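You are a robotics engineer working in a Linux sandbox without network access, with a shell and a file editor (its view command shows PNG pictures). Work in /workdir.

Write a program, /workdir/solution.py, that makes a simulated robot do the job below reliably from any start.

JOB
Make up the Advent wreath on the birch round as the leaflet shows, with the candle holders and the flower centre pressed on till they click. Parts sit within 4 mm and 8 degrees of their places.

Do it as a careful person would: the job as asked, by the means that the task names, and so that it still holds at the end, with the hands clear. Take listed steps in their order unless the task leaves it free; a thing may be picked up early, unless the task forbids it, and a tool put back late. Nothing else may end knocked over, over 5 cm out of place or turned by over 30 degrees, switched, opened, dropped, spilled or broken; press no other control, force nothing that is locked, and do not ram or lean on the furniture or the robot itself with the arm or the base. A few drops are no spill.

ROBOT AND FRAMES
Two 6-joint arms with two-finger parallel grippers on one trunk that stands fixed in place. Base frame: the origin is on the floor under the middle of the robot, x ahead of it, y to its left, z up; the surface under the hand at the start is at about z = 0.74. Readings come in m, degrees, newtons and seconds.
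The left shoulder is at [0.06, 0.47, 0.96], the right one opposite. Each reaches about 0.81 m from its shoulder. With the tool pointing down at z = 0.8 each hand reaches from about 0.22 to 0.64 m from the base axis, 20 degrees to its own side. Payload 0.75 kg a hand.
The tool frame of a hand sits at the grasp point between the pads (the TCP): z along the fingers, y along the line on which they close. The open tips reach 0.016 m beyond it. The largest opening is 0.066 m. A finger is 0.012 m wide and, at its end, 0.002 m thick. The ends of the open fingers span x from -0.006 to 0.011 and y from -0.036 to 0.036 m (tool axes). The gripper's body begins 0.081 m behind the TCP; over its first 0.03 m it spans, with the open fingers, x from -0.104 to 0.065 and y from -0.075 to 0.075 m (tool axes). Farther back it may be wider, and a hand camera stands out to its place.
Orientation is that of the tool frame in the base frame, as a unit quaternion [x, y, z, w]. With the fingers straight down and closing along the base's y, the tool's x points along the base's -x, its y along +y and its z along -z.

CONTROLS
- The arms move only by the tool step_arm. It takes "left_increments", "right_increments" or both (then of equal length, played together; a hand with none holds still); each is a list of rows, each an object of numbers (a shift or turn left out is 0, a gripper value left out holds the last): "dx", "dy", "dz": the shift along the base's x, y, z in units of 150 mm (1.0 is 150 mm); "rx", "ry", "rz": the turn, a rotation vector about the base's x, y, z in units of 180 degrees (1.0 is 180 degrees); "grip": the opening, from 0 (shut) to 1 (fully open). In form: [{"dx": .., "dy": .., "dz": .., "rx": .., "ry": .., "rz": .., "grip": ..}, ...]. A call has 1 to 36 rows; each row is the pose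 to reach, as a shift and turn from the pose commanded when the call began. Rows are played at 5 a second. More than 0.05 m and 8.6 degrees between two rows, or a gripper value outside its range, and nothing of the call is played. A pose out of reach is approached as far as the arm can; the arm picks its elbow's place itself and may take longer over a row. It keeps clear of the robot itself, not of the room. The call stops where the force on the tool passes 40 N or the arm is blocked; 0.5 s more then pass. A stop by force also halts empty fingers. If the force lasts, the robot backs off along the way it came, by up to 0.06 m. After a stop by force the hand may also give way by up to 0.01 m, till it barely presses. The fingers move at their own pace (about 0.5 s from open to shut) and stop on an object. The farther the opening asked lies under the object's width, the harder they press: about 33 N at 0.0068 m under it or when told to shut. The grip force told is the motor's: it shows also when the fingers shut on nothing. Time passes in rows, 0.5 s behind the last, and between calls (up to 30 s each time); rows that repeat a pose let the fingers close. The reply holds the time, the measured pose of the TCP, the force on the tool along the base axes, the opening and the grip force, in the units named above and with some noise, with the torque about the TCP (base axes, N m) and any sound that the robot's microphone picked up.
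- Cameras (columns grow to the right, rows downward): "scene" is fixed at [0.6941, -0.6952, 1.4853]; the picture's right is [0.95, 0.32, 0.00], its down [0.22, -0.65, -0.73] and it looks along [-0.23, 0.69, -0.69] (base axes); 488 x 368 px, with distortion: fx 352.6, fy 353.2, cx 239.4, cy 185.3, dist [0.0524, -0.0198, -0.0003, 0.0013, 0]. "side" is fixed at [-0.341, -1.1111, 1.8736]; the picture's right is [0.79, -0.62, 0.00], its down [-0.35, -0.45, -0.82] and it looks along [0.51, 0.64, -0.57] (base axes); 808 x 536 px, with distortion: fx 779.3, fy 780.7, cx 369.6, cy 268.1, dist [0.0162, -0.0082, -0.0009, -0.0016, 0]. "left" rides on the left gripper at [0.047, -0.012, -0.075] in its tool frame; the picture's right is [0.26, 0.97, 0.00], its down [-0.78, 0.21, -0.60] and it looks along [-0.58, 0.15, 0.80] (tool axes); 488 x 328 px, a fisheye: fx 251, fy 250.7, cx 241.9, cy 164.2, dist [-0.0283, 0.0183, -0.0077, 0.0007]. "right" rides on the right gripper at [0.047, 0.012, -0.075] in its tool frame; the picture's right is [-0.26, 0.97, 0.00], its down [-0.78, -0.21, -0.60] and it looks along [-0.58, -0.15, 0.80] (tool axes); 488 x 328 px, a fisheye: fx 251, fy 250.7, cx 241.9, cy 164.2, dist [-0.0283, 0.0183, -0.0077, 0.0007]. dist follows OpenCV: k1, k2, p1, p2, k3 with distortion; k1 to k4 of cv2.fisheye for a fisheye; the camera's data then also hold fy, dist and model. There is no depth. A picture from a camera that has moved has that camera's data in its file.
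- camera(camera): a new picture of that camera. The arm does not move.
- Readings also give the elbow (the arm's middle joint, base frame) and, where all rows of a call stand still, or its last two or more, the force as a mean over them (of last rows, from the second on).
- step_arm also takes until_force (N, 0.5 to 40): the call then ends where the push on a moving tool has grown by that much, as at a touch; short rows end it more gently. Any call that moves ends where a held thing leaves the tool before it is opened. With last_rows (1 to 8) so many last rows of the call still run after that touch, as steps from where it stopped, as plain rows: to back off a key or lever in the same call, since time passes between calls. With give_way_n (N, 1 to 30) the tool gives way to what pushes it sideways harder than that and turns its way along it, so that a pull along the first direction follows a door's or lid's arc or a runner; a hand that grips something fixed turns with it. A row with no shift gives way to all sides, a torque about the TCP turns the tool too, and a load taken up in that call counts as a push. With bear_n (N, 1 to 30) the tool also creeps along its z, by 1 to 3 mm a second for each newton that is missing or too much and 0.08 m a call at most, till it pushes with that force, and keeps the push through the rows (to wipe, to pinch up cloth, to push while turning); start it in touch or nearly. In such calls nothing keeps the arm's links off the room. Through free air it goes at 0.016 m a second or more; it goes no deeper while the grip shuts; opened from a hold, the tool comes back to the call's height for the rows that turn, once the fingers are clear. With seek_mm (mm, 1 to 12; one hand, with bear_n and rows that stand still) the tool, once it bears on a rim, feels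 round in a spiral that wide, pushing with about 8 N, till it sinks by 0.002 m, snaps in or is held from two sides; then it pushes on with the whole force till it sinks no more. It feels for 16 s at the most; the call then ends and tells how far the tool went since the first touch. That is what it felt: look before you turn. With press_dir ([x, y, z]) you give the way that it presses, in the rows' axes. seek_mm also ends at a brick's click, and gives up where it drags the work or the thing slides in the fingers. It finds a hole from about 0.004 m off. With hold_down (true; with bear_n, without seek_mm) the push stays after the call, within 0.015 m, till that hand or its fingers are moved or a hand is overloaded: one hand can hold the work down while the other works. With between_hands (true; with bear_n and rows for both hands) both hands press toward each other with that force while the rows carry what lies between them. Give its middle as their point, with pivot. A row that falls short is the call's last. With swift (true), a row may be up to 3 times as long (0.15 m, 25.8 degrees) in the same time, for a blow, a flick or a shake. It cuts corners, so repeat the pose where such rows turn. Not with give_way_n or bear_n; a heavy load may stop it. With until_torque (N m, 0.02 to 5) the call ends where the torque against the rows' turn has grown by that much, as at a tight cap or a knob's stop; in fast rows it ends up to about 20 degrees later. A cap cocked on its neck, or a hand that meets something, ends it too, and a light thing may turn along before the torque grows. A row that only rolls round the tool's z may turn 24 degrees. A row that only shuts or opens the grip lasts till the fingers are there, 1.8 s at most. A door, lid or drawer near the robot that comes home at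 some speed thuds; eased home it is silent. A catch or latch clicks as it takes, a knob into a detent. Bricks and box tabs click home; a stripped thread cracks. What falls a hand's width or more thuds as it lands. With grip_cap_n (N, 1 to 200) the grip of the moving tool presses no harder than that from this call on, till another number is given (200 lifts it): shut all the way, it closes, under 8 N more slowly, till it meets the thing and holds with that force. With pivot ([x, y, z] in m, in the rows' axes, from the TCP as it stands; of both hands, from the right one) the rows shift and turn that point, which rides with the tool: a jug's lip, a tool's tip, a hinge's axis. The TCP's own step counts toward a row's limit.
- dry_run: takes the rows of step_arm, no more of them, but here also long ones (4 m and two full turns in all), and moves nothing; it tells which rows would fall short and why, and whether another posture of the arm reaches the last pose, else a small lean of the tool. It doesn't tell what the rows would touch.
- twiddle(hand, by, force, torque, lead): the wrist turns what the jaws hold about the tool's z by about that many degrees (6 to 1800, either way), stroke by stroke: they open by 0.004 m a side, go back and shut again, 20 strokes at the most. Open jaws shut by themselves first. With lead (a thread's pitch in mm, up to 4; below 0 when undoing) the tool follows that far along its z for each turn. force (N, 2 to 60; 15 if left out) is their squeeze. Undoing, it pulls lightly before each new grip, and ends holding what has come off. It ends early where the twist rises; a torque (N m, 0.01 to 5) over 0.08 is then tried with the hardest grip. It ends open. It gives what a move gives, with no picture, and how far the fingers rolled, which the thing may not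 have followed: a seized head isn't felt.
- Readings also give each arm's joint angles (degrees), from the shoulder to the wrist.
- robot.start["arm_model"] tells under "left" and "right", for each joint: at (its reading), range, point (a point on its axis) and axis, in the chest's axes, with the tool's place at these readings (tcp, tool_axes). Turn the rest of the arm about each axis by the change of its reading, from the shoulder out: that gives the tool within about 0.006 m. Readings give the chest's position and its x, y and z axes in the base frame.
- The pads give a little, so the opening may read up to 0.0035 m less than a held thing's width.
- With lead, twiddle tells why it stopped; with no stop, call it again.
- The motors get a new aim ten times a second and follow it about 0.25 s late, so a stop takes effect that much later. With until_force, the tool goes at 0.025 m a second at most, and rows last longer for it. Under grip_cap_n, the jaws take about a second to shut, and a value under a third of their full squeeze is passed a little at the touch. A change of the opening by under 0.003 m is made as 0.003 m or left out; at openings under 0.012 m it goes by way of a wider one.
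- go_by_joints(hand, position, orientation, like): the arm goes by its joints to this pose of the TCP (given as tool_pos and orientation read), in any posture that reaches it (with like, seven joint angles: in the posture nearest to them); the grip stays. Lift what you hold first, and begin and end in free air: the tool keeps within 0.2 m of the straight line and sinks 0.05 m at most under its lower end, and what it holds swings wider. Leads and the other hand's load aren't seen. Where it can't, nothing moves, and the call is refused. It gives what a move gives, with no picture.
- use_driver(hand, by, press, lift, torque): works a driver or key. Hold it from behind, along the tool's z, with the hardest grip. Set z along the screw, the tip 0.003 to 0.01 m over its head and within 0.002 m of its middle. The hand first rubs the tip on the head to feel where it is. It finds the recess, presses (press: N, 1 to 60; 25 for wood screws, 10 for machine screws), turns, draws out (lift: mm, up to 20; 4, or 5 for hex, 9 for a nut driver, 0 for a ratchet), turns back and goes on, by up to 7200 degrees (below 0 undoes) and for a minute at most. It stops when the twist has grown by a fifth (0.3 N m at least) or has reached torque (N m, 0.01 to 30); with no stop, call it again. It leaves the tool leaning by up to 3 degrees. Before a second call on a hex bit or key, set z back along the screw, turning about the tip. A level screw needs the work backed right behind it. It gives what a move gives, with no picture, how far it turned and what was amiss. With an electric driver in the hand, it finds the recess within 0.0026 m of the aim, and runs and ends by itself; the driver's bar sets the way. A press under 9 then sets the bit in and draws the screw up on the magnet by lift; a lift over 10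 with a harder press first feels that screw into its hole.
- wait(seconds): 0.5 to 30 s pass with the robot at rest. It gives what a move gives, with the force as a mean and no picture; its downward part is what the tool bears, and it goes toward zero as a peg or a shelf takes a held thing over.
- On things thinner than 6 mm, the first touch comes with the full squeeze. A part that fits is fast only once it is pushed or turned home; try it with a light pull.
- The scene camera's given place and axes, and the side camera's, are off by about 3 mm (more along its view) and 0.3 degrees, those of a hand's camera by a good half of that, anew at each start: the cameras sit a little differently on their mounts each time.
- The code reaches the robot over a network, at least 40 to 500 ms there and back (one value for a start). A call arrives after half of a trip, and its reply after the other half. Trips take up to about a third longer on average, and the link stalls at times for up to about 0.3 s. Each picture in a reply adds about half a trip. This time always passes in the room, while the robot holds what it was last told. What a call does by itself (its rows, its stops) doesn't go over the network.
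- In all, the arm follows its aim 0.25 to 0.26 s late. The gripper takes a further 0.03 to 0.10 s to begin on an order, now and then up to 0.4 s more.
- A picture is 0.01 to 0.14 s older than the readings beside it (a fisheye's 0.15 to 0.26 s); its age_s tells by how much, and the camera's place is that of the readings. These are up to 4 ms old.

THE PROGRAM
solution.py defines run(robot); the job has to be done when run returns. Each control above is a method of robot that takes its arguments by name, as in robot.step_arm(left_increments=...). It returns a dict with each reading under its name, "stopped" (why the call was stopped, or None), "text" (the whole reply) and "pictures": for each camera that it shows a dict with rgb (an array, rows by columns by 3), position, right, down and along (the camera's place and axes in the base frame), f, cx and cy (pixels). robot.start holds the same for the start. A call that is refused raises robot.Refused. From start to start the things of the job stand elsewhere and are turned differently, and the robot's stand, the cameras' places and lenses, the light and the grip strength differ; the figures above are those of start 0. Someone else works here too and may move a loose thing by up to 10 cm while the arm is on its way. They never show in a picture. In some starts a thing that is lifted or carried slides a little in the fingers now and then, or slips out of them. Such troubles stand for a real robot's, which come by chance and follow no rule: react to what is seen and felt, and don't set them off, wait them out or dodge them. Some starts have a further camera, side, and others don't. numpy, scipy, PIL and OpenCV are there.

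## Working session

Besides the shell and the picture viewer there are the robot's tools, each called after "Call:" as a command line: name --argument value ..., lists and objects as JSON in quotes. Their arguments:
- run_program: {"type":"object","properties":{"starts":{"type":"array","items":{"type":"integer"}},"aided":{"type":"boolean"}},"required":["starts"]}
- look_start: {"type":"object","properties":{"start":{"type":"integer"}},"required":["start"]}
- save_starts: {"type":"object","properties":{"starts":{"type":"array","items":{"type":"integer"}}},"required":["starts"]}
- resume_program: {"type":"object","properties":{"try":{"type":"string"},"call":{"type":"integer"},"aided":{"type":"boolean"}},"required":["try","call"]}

Start 0 reads:
time: 0.0
left_tool_pos: [0.2719, 0.7657, 1.0318]
left_orientation: [-0.001, 1.0, -0.014, -0.01]
left_contact_force: [-0.2, 0.6, 0.1]
left_wrist_torque: [0.02, 0.02, -0.02]
left_width: 0.0661
left_grasp_force: 0.1
left_joint angles: [-54.4, 2.4, 0.0, 92.6, 0.0, 87.1, -54.3]
left_elbow: [0.102, 0.528, 1.2569]
right_tool_pos: [0.3411, -0.0939, 1.0257]
right_orientation: [0.0, 1.0, -0.004, -0.003]
right_contact_force: [-0.4, -0.5, -0.1]
right_wrist_torque: [0.01, -0.01, 0.02]
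right_width: 0.0661
right_grasp_force: 0.0
right_joint angles: [53.2, 23.0, 0.0, 64.6, 0.1, 93.0, 53.1]
right_elbow: [0.163, -0.3321, 1.2131]
chest position: [-0.0001, 0.0001, 0.96]
chest axes: [[1.0, 0.0, 0.0], [0.0, 1.0, 0.0], [0.0, 0.0, 1.0]]
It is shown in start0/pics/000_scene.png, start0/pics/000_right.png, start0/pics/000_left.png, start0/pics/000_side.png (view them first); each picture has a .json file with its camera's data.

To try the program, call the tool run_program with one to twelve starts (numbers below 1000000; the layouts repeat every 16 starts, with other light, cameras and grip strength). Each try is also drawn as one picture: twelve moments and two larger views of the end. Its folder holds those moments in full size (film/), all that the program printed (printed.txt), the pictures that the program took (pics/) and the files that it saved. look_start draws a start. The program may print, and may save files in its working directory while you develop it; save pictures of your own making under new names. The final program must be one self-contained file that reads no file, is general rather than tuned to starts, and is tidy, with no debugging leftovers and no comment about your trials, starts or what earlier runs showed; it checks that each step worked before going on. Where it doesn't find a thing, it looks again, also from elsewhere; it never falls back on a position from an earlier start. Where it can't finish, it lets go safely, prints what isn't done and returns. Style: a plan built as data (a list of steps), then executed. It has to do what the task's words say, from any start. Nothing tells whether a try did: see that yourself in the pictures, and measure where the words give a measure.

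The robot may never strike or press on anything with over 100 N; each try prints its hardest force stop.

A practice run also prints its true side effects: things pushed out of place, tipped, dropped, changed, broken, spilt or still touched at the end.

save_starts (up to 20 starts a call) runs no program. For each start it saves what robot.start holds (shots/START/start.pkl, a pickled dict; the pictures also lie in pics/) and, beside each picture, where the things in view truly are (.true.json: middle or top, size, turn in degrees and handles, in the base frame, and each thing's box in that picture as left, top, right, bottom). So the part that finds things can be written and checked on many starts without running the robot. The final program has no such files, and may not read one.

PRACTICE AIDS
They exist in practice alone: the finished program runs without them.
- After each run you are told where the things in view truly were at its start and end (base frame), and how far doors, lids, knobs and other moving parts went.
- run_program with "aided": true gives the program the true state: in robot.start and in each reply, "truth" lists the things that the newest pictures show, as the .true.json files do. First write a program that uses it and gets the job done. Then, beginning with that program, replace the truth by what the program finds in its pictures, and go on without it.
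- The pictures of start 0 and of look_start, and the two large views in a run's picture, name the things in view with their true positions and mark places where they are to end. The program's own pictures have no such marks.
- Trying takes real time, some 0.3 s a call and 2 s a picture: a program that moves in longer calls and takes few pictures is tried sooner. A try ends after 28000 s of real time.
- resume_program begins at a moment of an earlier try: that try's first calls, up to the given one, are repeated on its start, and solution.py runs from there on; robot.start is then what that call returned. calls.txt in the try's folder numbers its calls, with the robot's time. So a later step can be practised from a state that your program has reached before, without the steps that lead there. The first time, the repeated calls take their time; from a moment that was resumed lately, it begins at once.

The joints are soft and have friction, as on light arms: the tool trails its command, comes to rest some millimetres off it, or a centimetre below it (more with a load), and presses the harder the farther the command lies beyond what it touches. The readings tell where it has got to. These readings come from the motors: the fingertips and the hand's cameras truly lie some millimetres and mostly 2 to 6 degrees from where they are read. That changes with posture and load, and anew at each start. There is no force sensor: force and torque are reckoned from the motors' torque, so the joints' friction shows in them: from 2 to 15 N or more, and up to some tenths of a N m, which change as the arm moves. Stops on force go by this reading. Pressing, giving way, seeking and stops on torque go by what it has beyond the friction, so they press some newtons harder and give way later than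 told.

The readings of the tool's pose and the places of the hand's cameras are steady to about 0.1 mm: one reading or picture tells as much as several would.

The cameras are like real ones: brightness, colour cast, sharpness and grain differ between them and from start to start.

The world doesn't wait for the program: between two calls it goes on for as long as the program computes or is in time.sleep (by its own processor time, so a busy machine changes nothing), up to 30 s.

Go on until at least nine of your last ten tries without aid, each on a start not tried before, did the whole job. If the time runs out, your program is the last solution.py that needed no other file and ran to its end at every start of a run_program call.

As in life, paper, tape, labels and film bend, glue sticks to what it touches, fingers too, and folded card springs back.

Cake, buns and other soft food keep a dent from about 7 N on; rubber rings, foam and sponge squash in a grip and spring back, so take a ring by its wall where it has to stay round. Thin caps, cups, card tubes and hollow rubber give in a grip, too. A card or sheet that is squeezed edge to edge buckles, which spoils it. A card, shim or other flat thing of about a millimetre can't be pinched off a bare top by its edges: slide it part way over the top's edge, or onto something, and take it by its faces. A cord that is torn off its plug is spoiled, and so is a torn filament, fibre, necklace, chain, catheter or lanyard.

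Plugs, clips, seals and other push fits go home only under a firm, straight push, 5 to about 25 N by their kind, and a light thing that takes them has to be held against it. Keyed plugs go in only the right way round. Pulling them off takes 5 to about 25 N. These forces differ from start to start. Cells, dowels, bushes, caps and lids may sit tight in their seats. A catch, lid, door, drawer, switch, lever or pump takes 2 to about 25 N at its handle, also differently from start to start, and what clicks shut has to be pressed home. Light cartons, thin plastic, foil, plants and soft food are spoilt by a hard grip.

```bash
cd /workdir; ls -laR . | head -50; cat start0/pics/*.json; nproc; free -g; python3 -c "import cv2, scipy, numpy; print(cv2.__version__, scipy.__version__, numpy.__version__)"; python3 --version
```

```text
.:
total 16
drwxr-xr-x  4 agent agent 4096 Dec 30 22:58 .
drwxr-xr-x 22 root  root  4096 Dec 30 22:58 ..
drwxr-xr-x  2 agent agent 4096 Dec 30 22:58 pics
drwxr-xr-x  3 agent agent 4096 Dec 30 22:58 start0

./pics:
total 8
drwxr-xr-x 2 agent agent 4096 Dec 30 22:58 .
drwxr-xr-x 4 agent agent 4096 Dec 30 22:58 ..

./start0:
total 12
drwxr-xr-x 3 agent agent 4096 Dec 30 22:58 .
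drwxr-xr-x 4 agent agent 4096 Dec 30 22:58 ..
drwxr-xr-x 2 agent agent 4096 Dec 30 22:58 pics

./start0/pics:
total 1288
drwxr-xr-x 2 agent agent   4096 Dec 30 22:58 .
drwxr-xr-x 3 agent agent   4096 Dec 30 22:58 ..
-rw-r--r-- 1 agent agent    275 Jan  1  1970 000_left.json
-rw-r--r-- 1 agent agent 228225 Jan  1  1970 000_left.png
-rw-r--r-- 1 agent agent    277 Jan  1  1970 000_right.json
-rw-r--r-- 1 agent agent 239324 Jan  1  1970 000_right.png
-rw-r--r-- 1 agent agent    276 Jan  1  1970 000_scene.json
-rw-r--r-- 1 agent agent 284624 Jan  1  1970 000_scene.png
-rw-r--r-- 1 agent agent    277 Jan  1  1970 000_side.json
-rw-r--r-- 1 agent agent 532563 Jan  1  1970 000_side.png
{"position": [0.2254, 0.755, 1.1095], "right": [-0.2584, 0.9658, -0.0219], "down": [0.7873, 0.2236, 0.5745], "along": [0.5598, 0.1312, -0.8182], "f": 251.0, "cx": 241.9, "cy": 164.2, "fy": 250.7, "dist": [-0.0283, 0.0183, -0.0077, 0.0007], "model": "fisheye", "age_s": 0.205}{"position": [0.2945, -0.0799, 1.1021], "right": [0.2543, 0.967, -0.0093], "down": [0.7804, -0.1996, 0.5925], "along": [0.5712, -0.1579, -0.8055], "f": 251.0, "cx": 241.9, "cy": 164.2, "fy": 250.7, "dist": [-0.0283, 0.0183, -0.0077, 0.0007], "model": "fisheye", "age_s": 0.178}{"position": [0.6941, -0.6952, 1.4853], "right": [0.9491, 0.315, 0.0], "down": [0.2165, -0.6524, -0.7263], "along": [-0.2288, 0.6893, -0.6874], "f": 352.6, "cx": 239.4, "cy": 185.3, "fy": 353.2, "dist": [0.0524, -0.0198, -0.0003, 0.0013, 0], "model": "radial", "age_s": 0.046}{"position": [-0.341, -1.1111, 1.8736], "right": [0.7869, -0.6171, 0.0], "down": [-0.3546, -0.4521, -0.8184], "along": [0.505, 0.644, -0.5746], "f": 779.3, "cx": 369.6, "cy": 268.1, "fy": 780.7, "dist": [0.0162, -0.0082, -0.0009, -0.0016, 0], "model": "radial", "age_s": 0.042}2
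               total        used        free      shared  buff/cache   available
Mem:               3           0           3           0           0           3
Swap:              0           0           0
4.12.0 1.16.1 2.3.5
Python 3.13.15
```

View /workdir/start0/pics/000_scene.png

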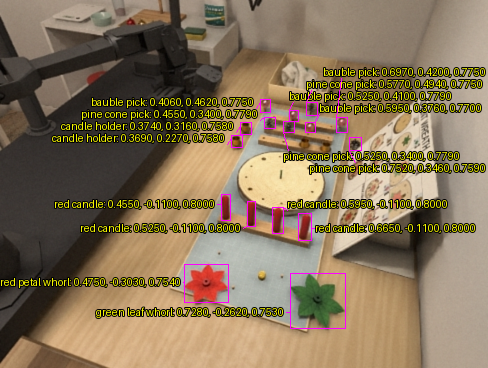

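View /workdir/start0/pics/000_right.png

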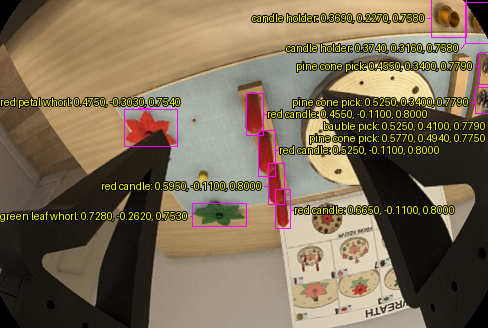

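View /workdir/start0/pics/000_left.png

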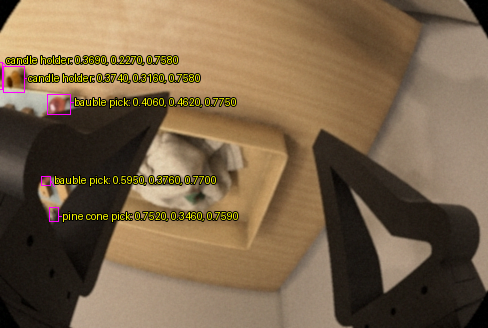

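View /workdir/start0/pics/000_side.png

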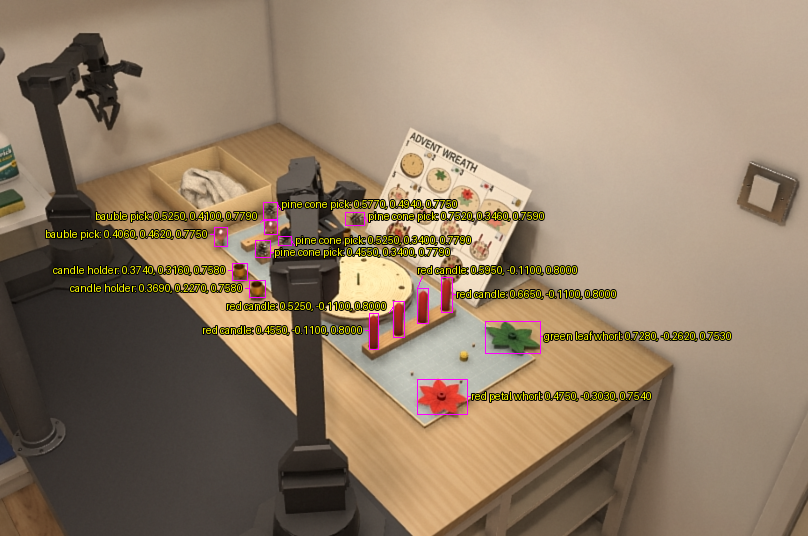

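Call:
save_starts --starts '[0,1,2,3,4,5,6,7,8,9,10,11,12,13,14,15]'

```text
shots/0: start.pkl, pics/000_scene.true.json, pics/000_right.true.json, pics/000_left.true.json, pics/000_side.true.json
shots/1: start.pkl, pics/000_scene.true.json, pics/000_right.true.json, pics/000_left.true.json, pics/000_side.true.json
shots/2: start.pkl, pics/000_scene.true.json, pics/000_right.true.json, pics/000_left.true.json, pics/000_side.true.json
shots/3: start.pkl, pics/000_scene.true.json, pics/000_right.true.json, pics/000_left.true.json, pics/000_side.true.json
shots/4: start.pkl, pics/000_scene.true.json, pics/000_right.true.json, pics/000_left.true.json, pics/000_side.true.json
shots/5: start.pkl, pics/000_scene.true.json, pics/000_right.true.json, pics/000_left.true.json, pics/000_side.true.json
shots/6: start.pkl, pics/000_scene.true.json, pics/000_right.true.json, pics/000_left.true.json, pics/000_side.true.json
shots/7: start.pkl, pics/000_scene.true.json, pics/000_right.true.json, pics/000_left.true.json, pics/000_side.true.json
shots/8: start.pkl, pics/000_scene.true.json, pics/000_right.true.json, pics/000_left.true.json, pics/000_side.true.json
shots/9: start.pkl, pics/000_scene.true.json, pics/000_right.true.json, pics/000_left.true.json, pics/000_side.true.json
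shots/10: start.pkl, pics/000_scene.true.json, pics/000_right.true.json, pics/000_left.true.json, pics/000_side.true.json
shots/11: start.pkl, pics/000_scene.true.json, pics/000_right.true.json, pics/000_left.true.json, pics/000_side.true.json
shots/12: start.pkl, pics/000_scene.true.json, pics/000_right.true.json, pics/000_left.true.json, pics/000_side.true.json
shots/13: start.pkl, pics/000_scene.true.json, pics/000_right.true.json, pics/000_left.true.json, pics/000_side.true.json
shots/14: start.pkl, pics/000_scene.true.json, pics/000_right.true.json, pics/000_left.true.json, pics/000_side.true.json
shots/15: start.pkl, pics/000_scene.true.json, pics/000_right.true.json, pics/000_left.true.json, pics/000_side.true.json
```

```bash
cd /workdir; ls -R shots/0; cat shots/0/pics/000_scene.true.json; echo; python3 -c "
import pickle
d=pickle.load(open('shots/0/start.pkl','rb'))
for k,v in d.items():
    if k=='pictures':
        for c,p in v.items(): print(c,{a:(b.shape if hasattr(b,'shape') else b) for a,b in p.items()})
    else: print(k,v)
"
```

```text
shots/0:
pics
start.pkl

shots/0/pics:
000_left.json
000_left.png
000_left.true.json
000_right.json
000_right.png
000_right.true.json
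000_scene.json
000_scene.png
000_scene.true.json
000_side.json
000_side.png
000_side.true.json
{"time_s": 0.0, "things": [{"name": "red candle", "centre": [0.455, -0.11, 0.8], "size": [0.021, 0.021, 0.097], "yaw": -90.0, "tilt": 0, "foot_top_z": [0.752, 0.849], "box": [221, 194, 230, 220]}, {"name": "pine cone pick", "centre": [0.455, 0.34, 0.779], "size": [0.039, 0.037, 0.054], "yaw": -90.0, "tilt": 0, "foot_top_z": [0.752, 0.806], "box": [264, 117, 275, 128]}, {"name": "bauble pick", "centre": [0.406, 0.462, 0.775], "size": [0.034, 0.034, 0.055], "yaw": 30.0, "tilt": 0, "foot_top_z": [0.748, 0.803], "box": [260, 99, 270, 112]}, {"name": "red candle", "centre": [0.525, -0.11, 0.8], "size": [0.021, 0.021, 0.097], "yaw": -90.0, "tilt": 0, "foot_top_z": [0.752, 0.849], "box": [247, 201, 255, 226]}, {"name": "pine cone pick", "centre": [0.525, 0.34, 0.779], "size": [0.039, 0.037, 0.054], "yaw": -90.0, "tilt": 0, "foot_top_z": [0.752, 0.806], "box": [283, 121, 294, 132]}, {"name": "bauble pick", "centre": [0.525, 0.41, 0.779], "size": [0.034, 0.034, 0.055], "yaw": -90.0, "tilt": 0, "foot_top_z": [0.752, 0.807], "box": [289, 110, 298, 121]}, {"name": "red candle", "centre": [0.595, -0.11, 0.8], "size": [0.021, 0.021, 0.097], "yaw": -90.0, "tilt": 0, "foot_top_z": [0.752, 0.849], "box": [272, 207, 283, 233]}, {"name": "pine cone pick", "centre": [0.577, 0.494, 0.775], "size": [0.039, 0.037, 0.054], "yaw": -30.0, "tilt": 0, "foot_top_z": [0.748, 0.802], "box": [306, 102, 317, 115]}, {"name": "bauble pick", "centre": [0.595, 0.376, 0.77], "size": [0.034, 0.034, 0.055], "yaw": -179.0, "tilt": 41, "foot_top_z": [0.738, 0.802], "box": [305, 122, 315, 132]}, {"name": "red candle", "centre": [0.665, -0.11, 0.8], "size": [0.021, 0.021, 0.097], "yaw": -90.0, "tilt": 0, "foot_top_z": [0.752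, 0.849], "box": [298, 213, 311, 240]}, {"name": "pine cone pick", "centre": [0.752, 0.346, 0.759], "size": [0.039, 0.037, 0.054], "yaw": -117.0, "tilt": 99, "foot_top_z": [0.73, 0.787], "box": [349, 137, 361, 150]}, {"name": "bauble pick", "centre": [0.697, 0.42, 0.775], "size": [0.034, 0.034, 0.055], "yaw": -176.0, "tilt": 0, "foot_top_z": [0.748, 0.803], "box": [336, 117, 347, 132]}, {"name": "green leaf whorl", "centre": [0.728, -0.262, 0.753], "size": [0.128, 0.111, 0.012], "yaw": 177.0, "tilt": 10, "foot_top_z": [0.734, 0.772], "box": [290, 273, 345, 328]}, {"name": "red petal whorl", "centre": [0.475, -0.303, 0.754], "size": [0.099, 0.102, 0.012], "yaw": 159.0, "tilt": 0, "foot_top_z": [0.748, 0.76], "box": [184, 264, 228, 302]}, {"name": "candle holder", "centre": [0.369, 0.227, 0.758], "size": [0.038, 0.038, 0.037], "yaw": -135.0, "tilt": 0, "foot_top_z": [0.74, 0.777], "box": [231, 135, 242, 147]}, {"name": "candle holder", "centre": [0.374, 0.316, 0.758], "size": [0.038, 0.038, 0.037], "yaw": 128.0, "tilt": 0, "foot_top_z": [0.74, 0.777], "box": [240, 122, 251, 134]}]}
stopped None
text time: 0.0
left_tool_pos: [0.2719, 0.7657, 1.0318]
left_orientation: [-0.001, 1.0, -0.014, -0.01]
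left_contact_force: [-0.2, 0.6, 0.1]
left_wrist_torque: [0.02, 0.02, -0.02]
left_width: 0.0661
left_grasp_force: 0.1
left_joint angles: [-54.4, 2.4, 0.0, 92.6, 0.0, 87.1, -54.3]
left_elbow: [0.102, 0.528, 1.2569]
right_tool_pos: [0.3411, -0.0939, 1.0257]
right_orientation: [0.0, 1.0, -0.004, -0.003]
right_contact_force: [-0.4, -0.5, -0.1]
right_wrist_torque: [0.01, -0.01, 0.02]
right_width: 0.0661
right_grasp_force: 0.0
right_joint angles: [53.2, 23.0, 0.0, 64.6, 0.1, 93.0, 53.1]
right_elbow: [0.163, -0.3321, 1.2131]
chest position: [-0.0001, 0.0001, 0.96]
chest axes: [[1.0, 0.0, 0.0], [0.0, 1.0, 0.0], [0.0, 0.0, 1.0]]
time 0.0
left_tool_pos [0.2719, 0.7657, 1.0318]
left_orientation [-0.001, 1.0, -0.014, -0.01]
left_contact_force [-0.2, 0.6, 0.1]
left_wrist_torque [0.02, 0.02, -0.02]
left_width 0.0661
left_grasp_force 0.1
left_joint angles [-54.4, 2.4, 0.0, 92.6, 0.0, 87.1, -54.3]
left_elbow [0.102, 0.528, 1.2569]
right_tool_pos [0.3411, -0.0939, 1.0257]
right_orientation [0.0, 1.0, -0.004, -0.003]
right_contact_force [-0.4, -0.5, -0.1]
right_wrist_torque [0.01, -0.01, 0.02]
right_width 0.0661
right_grasp_force 0.0
right_joint angles [53.2, 23.0, 0.0, 64.6, 0.1, 93.0, 53.1]
right_elbow [0.163, -0.3321, 1.2131]
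chest position [-0.0001, 0.0001, 0.96]
chest axes [[1.0, 0.0, 0.0], [0.0, 1.0, 0.0], [0.0, 0.0, 1.0]]
scene {'position': (3,), 'right': (3,), 'down': (3,), 'along': (3,), 'f': 352.6, 'cx': 239.4, 'cy': 185.3, 'fy': 353.2, 'dist': (5,), 'model': 'radial', 'age_s': 0.046, 'rgb': (368, 488, 3)}
right {'position': (3,), 'right': (3,), 'down': (3,), 'along': (3,), 'f': 251.0, 'cx': 241.9, 'cy': 164.2, 'fy': 250.7, 'dist': (4,), 'model': 'fisheye', 'age_s': 0.178, 'rgb': (328, 488, 3)}
left {'position': (3,), 'right': (3,), 'down': (3,), 'along': (3,), 'f': 251.0, 'cx': 241.9, 'cy': 164.2, 'fy': 250.7, 'dist': (4,), 'model': 'fisheye', 'age_s': 0.205, 'rgb': (328, 488, 3)}
side {'position': (3,), 'right': (3,), 'down': (3,), 'along': (3,), 'f': 779.3, 'cx': 369.6, 'cy': 268.1, 'fy': 780.7, 'dist': (5,), 'model': 'radial', 'age_s': 0.042, 'rgb': (536, 808, 3)}
arm_model {'left': {'at': [-54.37, 2.38, 0.0, 92.57, -0.03, 87.09, -54.34], 'range': [[-175.0, 175.0], [-104.0, 70.0], [0.0, 0.0], [2.0, 178.0], [-175.0, 175.0], [-105.0, 126.0], [-175.0, 175.0]], 'point': [[0.06, 0.47, -0.048], [0.06, 0.47, 0.0], [0.06, 0.47, 0.0], [0.1019, 0.5285, 0.2973], [0.218, 0.6904, 0.28], [0.276, 0.7714, 0.2714], [0.2738, 0.7684, 0.1667]], 'axis': [[0.0, 0.0, -1.0], [-0.8128, 0.5826, 0.0], [0.0, 0.0, 0.0], [-0.8128, 0.5826, 0.0], [-0.5804, -0.8097, 0.0863], [-0.8128, 0.5826, 0.0006], [0.0213, 0.0287, 0.9994]], 'slides': [False, False, False, False, False, False, False], 'tcp': [0.2719, 0.7657, 0.0718], 'tool_axes': [[-0.9998, -0.001, 0.0205], [-0.0016, 0.9996, -0.0286], [-0.0205, -0.0287, -0.9994]]}, 'right': {'at': [53.21, 23.01, 0.0, 64.6, 0.08, 93.04, 53.12], 'range': [[-175.0, 175.0], [-104.0, 70.0], [0.0, 0.0], [2.0, 178.0], [-175.0, 175.0], [-105.0, 126.0], [-175.0, 175.0]], 'point': [[0.06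, -0.47, -0.0481], [0.06, -0.47, 0.0], [0.06, -0.47, 0.0], [0.1631, -0.3322, 0.2528], [0.2827, -0.1722, 0.2612], [0.3426, -0.0921, 0.2654], [0.3417, -0.093, 0.1606]], 'axis': [[0.0, 0.0, 1.0], [-0.8008, 0.5989, 0.0], [0.0, 0.0, 0.0], [-0.8008, 0.5989, 0.0], [0.5984, 0.8001, 0.0417], [-0.8009, 0.5988, 0.0015], [-0.0079, -0.0081, -0.9999]], 'slides': [False, False, False, False, False, False, False], 'tcp': [0.3411, -0.0938, 0.0656], 'tool_axes': [[-1.0, -0.0008, 0.0072], [-0.0008, 1.0, -0.0081], [-0.0071, -0.0081, -0.9999]]}}
```

```bash
cd /workdir; mkdir -p v; python3 -c "
import pickle,cv2,numpy as np
for s in range(16):
    d=pickle.load(open(f'shots/{s}/start.pkl','rb'))
    print(s,{c:p['rgb'].shape[:2] for c,p in d['pictures'].items()},d['left_tool_pos'],d['right_tool_pos'],d['pictures']['scene']['position'], d['pictures']['scene']['f'], d['pictures']['left']['f'], d['arm_model']['left']['point'][1])
d=pickle.load(open('shots/0/start.pkl','rb'))
im=d['pictures']['side']['rgb'][...,::-1]
cv2.imwrite('v/a.png',cv2.resize(im[110:440,190:560],None,fx=3.5,fy=3.5,interpolation=cv2.INTER_CUBIC))
im=d['pictures']['scene']['rgb'][...,::-1]
cv2.imwrite('v/b.png',cv2.resize(im[70:340,170:460],None,fx=4,fy=4,interpolation=cv2.INTER_CUBIC))
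im=d['pictures']['right']['rgb'][...,::-1]
cv2.imwrite('v/c.png',cv2.resize(im,None,fx=2.5,fy=2.5,interpolation=cv2.INTER_CUBIC))
"
```

```text
0 {'scene': (368, 488), 'right': (328, 488), 'left': (328, 488), 'side': (536, 808)} [0.2719, 0.7657, 1.0318] [0.3411, -0.0939, 1.0257] [ 0.6941 -0.6952  1.4853] 352.6 251.0 [0.06, 0.47, 0.0]
1 {'scene': (368, 488), 'right': (328, 488), 'left': (328, 488), 'side': (536, 808)} [0.3843, 0.2648, 1.0501] [0.3385, -0.1022, 1.0232] [-0.0175 -0.7297  1.9425] 497.6 251.0 [0.06, 0.47, 0.0]
2 {'scene': (368, 488), 'right': (328, 488), 'left': (328, 488), 'side': (536, 808)} [0.264, 0.1215, 1.0919] [0.3382, -0.1028, 1.006] [ 0.65   -0.6731  1.5496] 337.1 251.0 [0.06, 0.47, 0.0]
3 {'scene': (368, 488), 'right': (328, 488), 'left': (328, 488), 'side': (536, 808)} [0.4046, 0.31, 1.0491] [0.3486, -0.06, 0.9659] [ 0.2905 -0.7575  1.5028] 436.3 251.0 [0.06, 0.47, 0.0]
4 {'scene': (368, 488), 'right': (328, 488), 'left': (328, 488), 'side': (536, 808)} [0.3863, 0.3273, 1.0436] [0.3435, -0.0852, 0.9882] [ 0.7644 -0.6887  1.4875] 333.4 251.0 [0.06, 0.47, 0.0]
5 {'scene': (368, 488), 'right': (328, 488), 'left': (328, 488), 'side': (536, 808)} [0.4354, 0.341, 1.0331] [0.3526, -0.031, 0.9948] [0.2622 0.7004 1.7291] 387.6 251.0 [0.06, 0.47, 0.0]
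6 {'scene': (368, 488), 'right': (328, 488), 'left': (328, 488), 'side': (536, 808)} [0.2842, 0.7561, 1.0183] [0.3426, -0.0909, 1.0427] [ 0.828  -0.745   1.9759] 443.5 251.0 [0.06, 0.47, 0.0]
7 {'scene': (368, 488), 'right': (328, 488), 'left': (328, 488), 'side': (536, 808)} [0.4267, 0.2692, 1.0129] [0.2807, -0.0731, 1.059] [0.1131 0.5673 1.6638] 373.2 251.0 [0.06, 0.47, 0.0]
8 {'scene': (368, 488), 'right': (328, 488), 'left': (328, 488), 'side': (536, 808)} [0.3011, 0.1875, 1.0906] [0.347, -0.0712, 1.0282] [-0.0079 -0.7216  1.9777] 497.6 251.0 [0.06, 0.47, 0.0]
9 {'scene': (368, 488), 'right': (328, 488), 'left': (328, 488), 'side': (536, 808)} [0.4263, 0.3528, 0.9903] [0.3513, -0.043, 0.9895] [ 0.8054 -0.6554  1.4775] 352.2 251.0 [0.06, 0.47, 0.0]
10 {'scene': (368, 488), 'right': (328, 488), 'left': (328, 488), 'side': (536, 808)} [0.3061, 0.1787, 1.0861] [0.2767, -0.0863, 1.0656] [ 0.017  -0.5923  2.0571] 497.6 251.0 [0.06, 0.47, 0.0]
11 {'scene': (368, 488), 'right': (328, 488), 'left': (328, 488), 'side': (536, 808)} [0.3675, 0.2008, 1.0475] [0.3493, -0.056, 1.0303] [ 0.7852 -0.6794  1.5621] 333.1 251.0 [0.06, 0.47, 0.0]
12 {'scene': (368, 488), 'right': (328, 488), 'left': (328, 488), 'side': (536, 808)} [0.3177, 0.1569, 1.0336] [0.3475, -0.0654, 0.9653] [-0.0363 -0.6223  2.0577] 497.6 251.0 [0.06, 0.47, 0.0]
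13 {'scene': (368, 488), 'right': (328, 488), 'left': (328, 488), 'side': (536, 808)} [0.364, 0.2059, 1.0388] [0.3504, -0.0508, 1.0016] [0.8089 0.6524 1.5846] 371.1 251.0 [0.06, 0.47, 0.0]
14 {'scene': (368, 488), 'right': (328, 488), 'left': (328, 488), 'side': (536, 808)} [0.3162, 0.1605, 1.0947] [0.2796, -0.0773, 1.0725] [ 0.1072 -0.6441  1.5685] 443.1 251.0 [0.06, 0.47, 0.0]
15 {'scene': (368, 488), 'right': (328, 488), 'left': (328, 488), 'side': (536, 808)} [0.369, 0.2905, 1.0073] [0.3692, -0.6619, 1.0401] [ 0.6676 -0.9695  1.4737] 446.3 251.0 [0.06, 0.47, 0.0]
```

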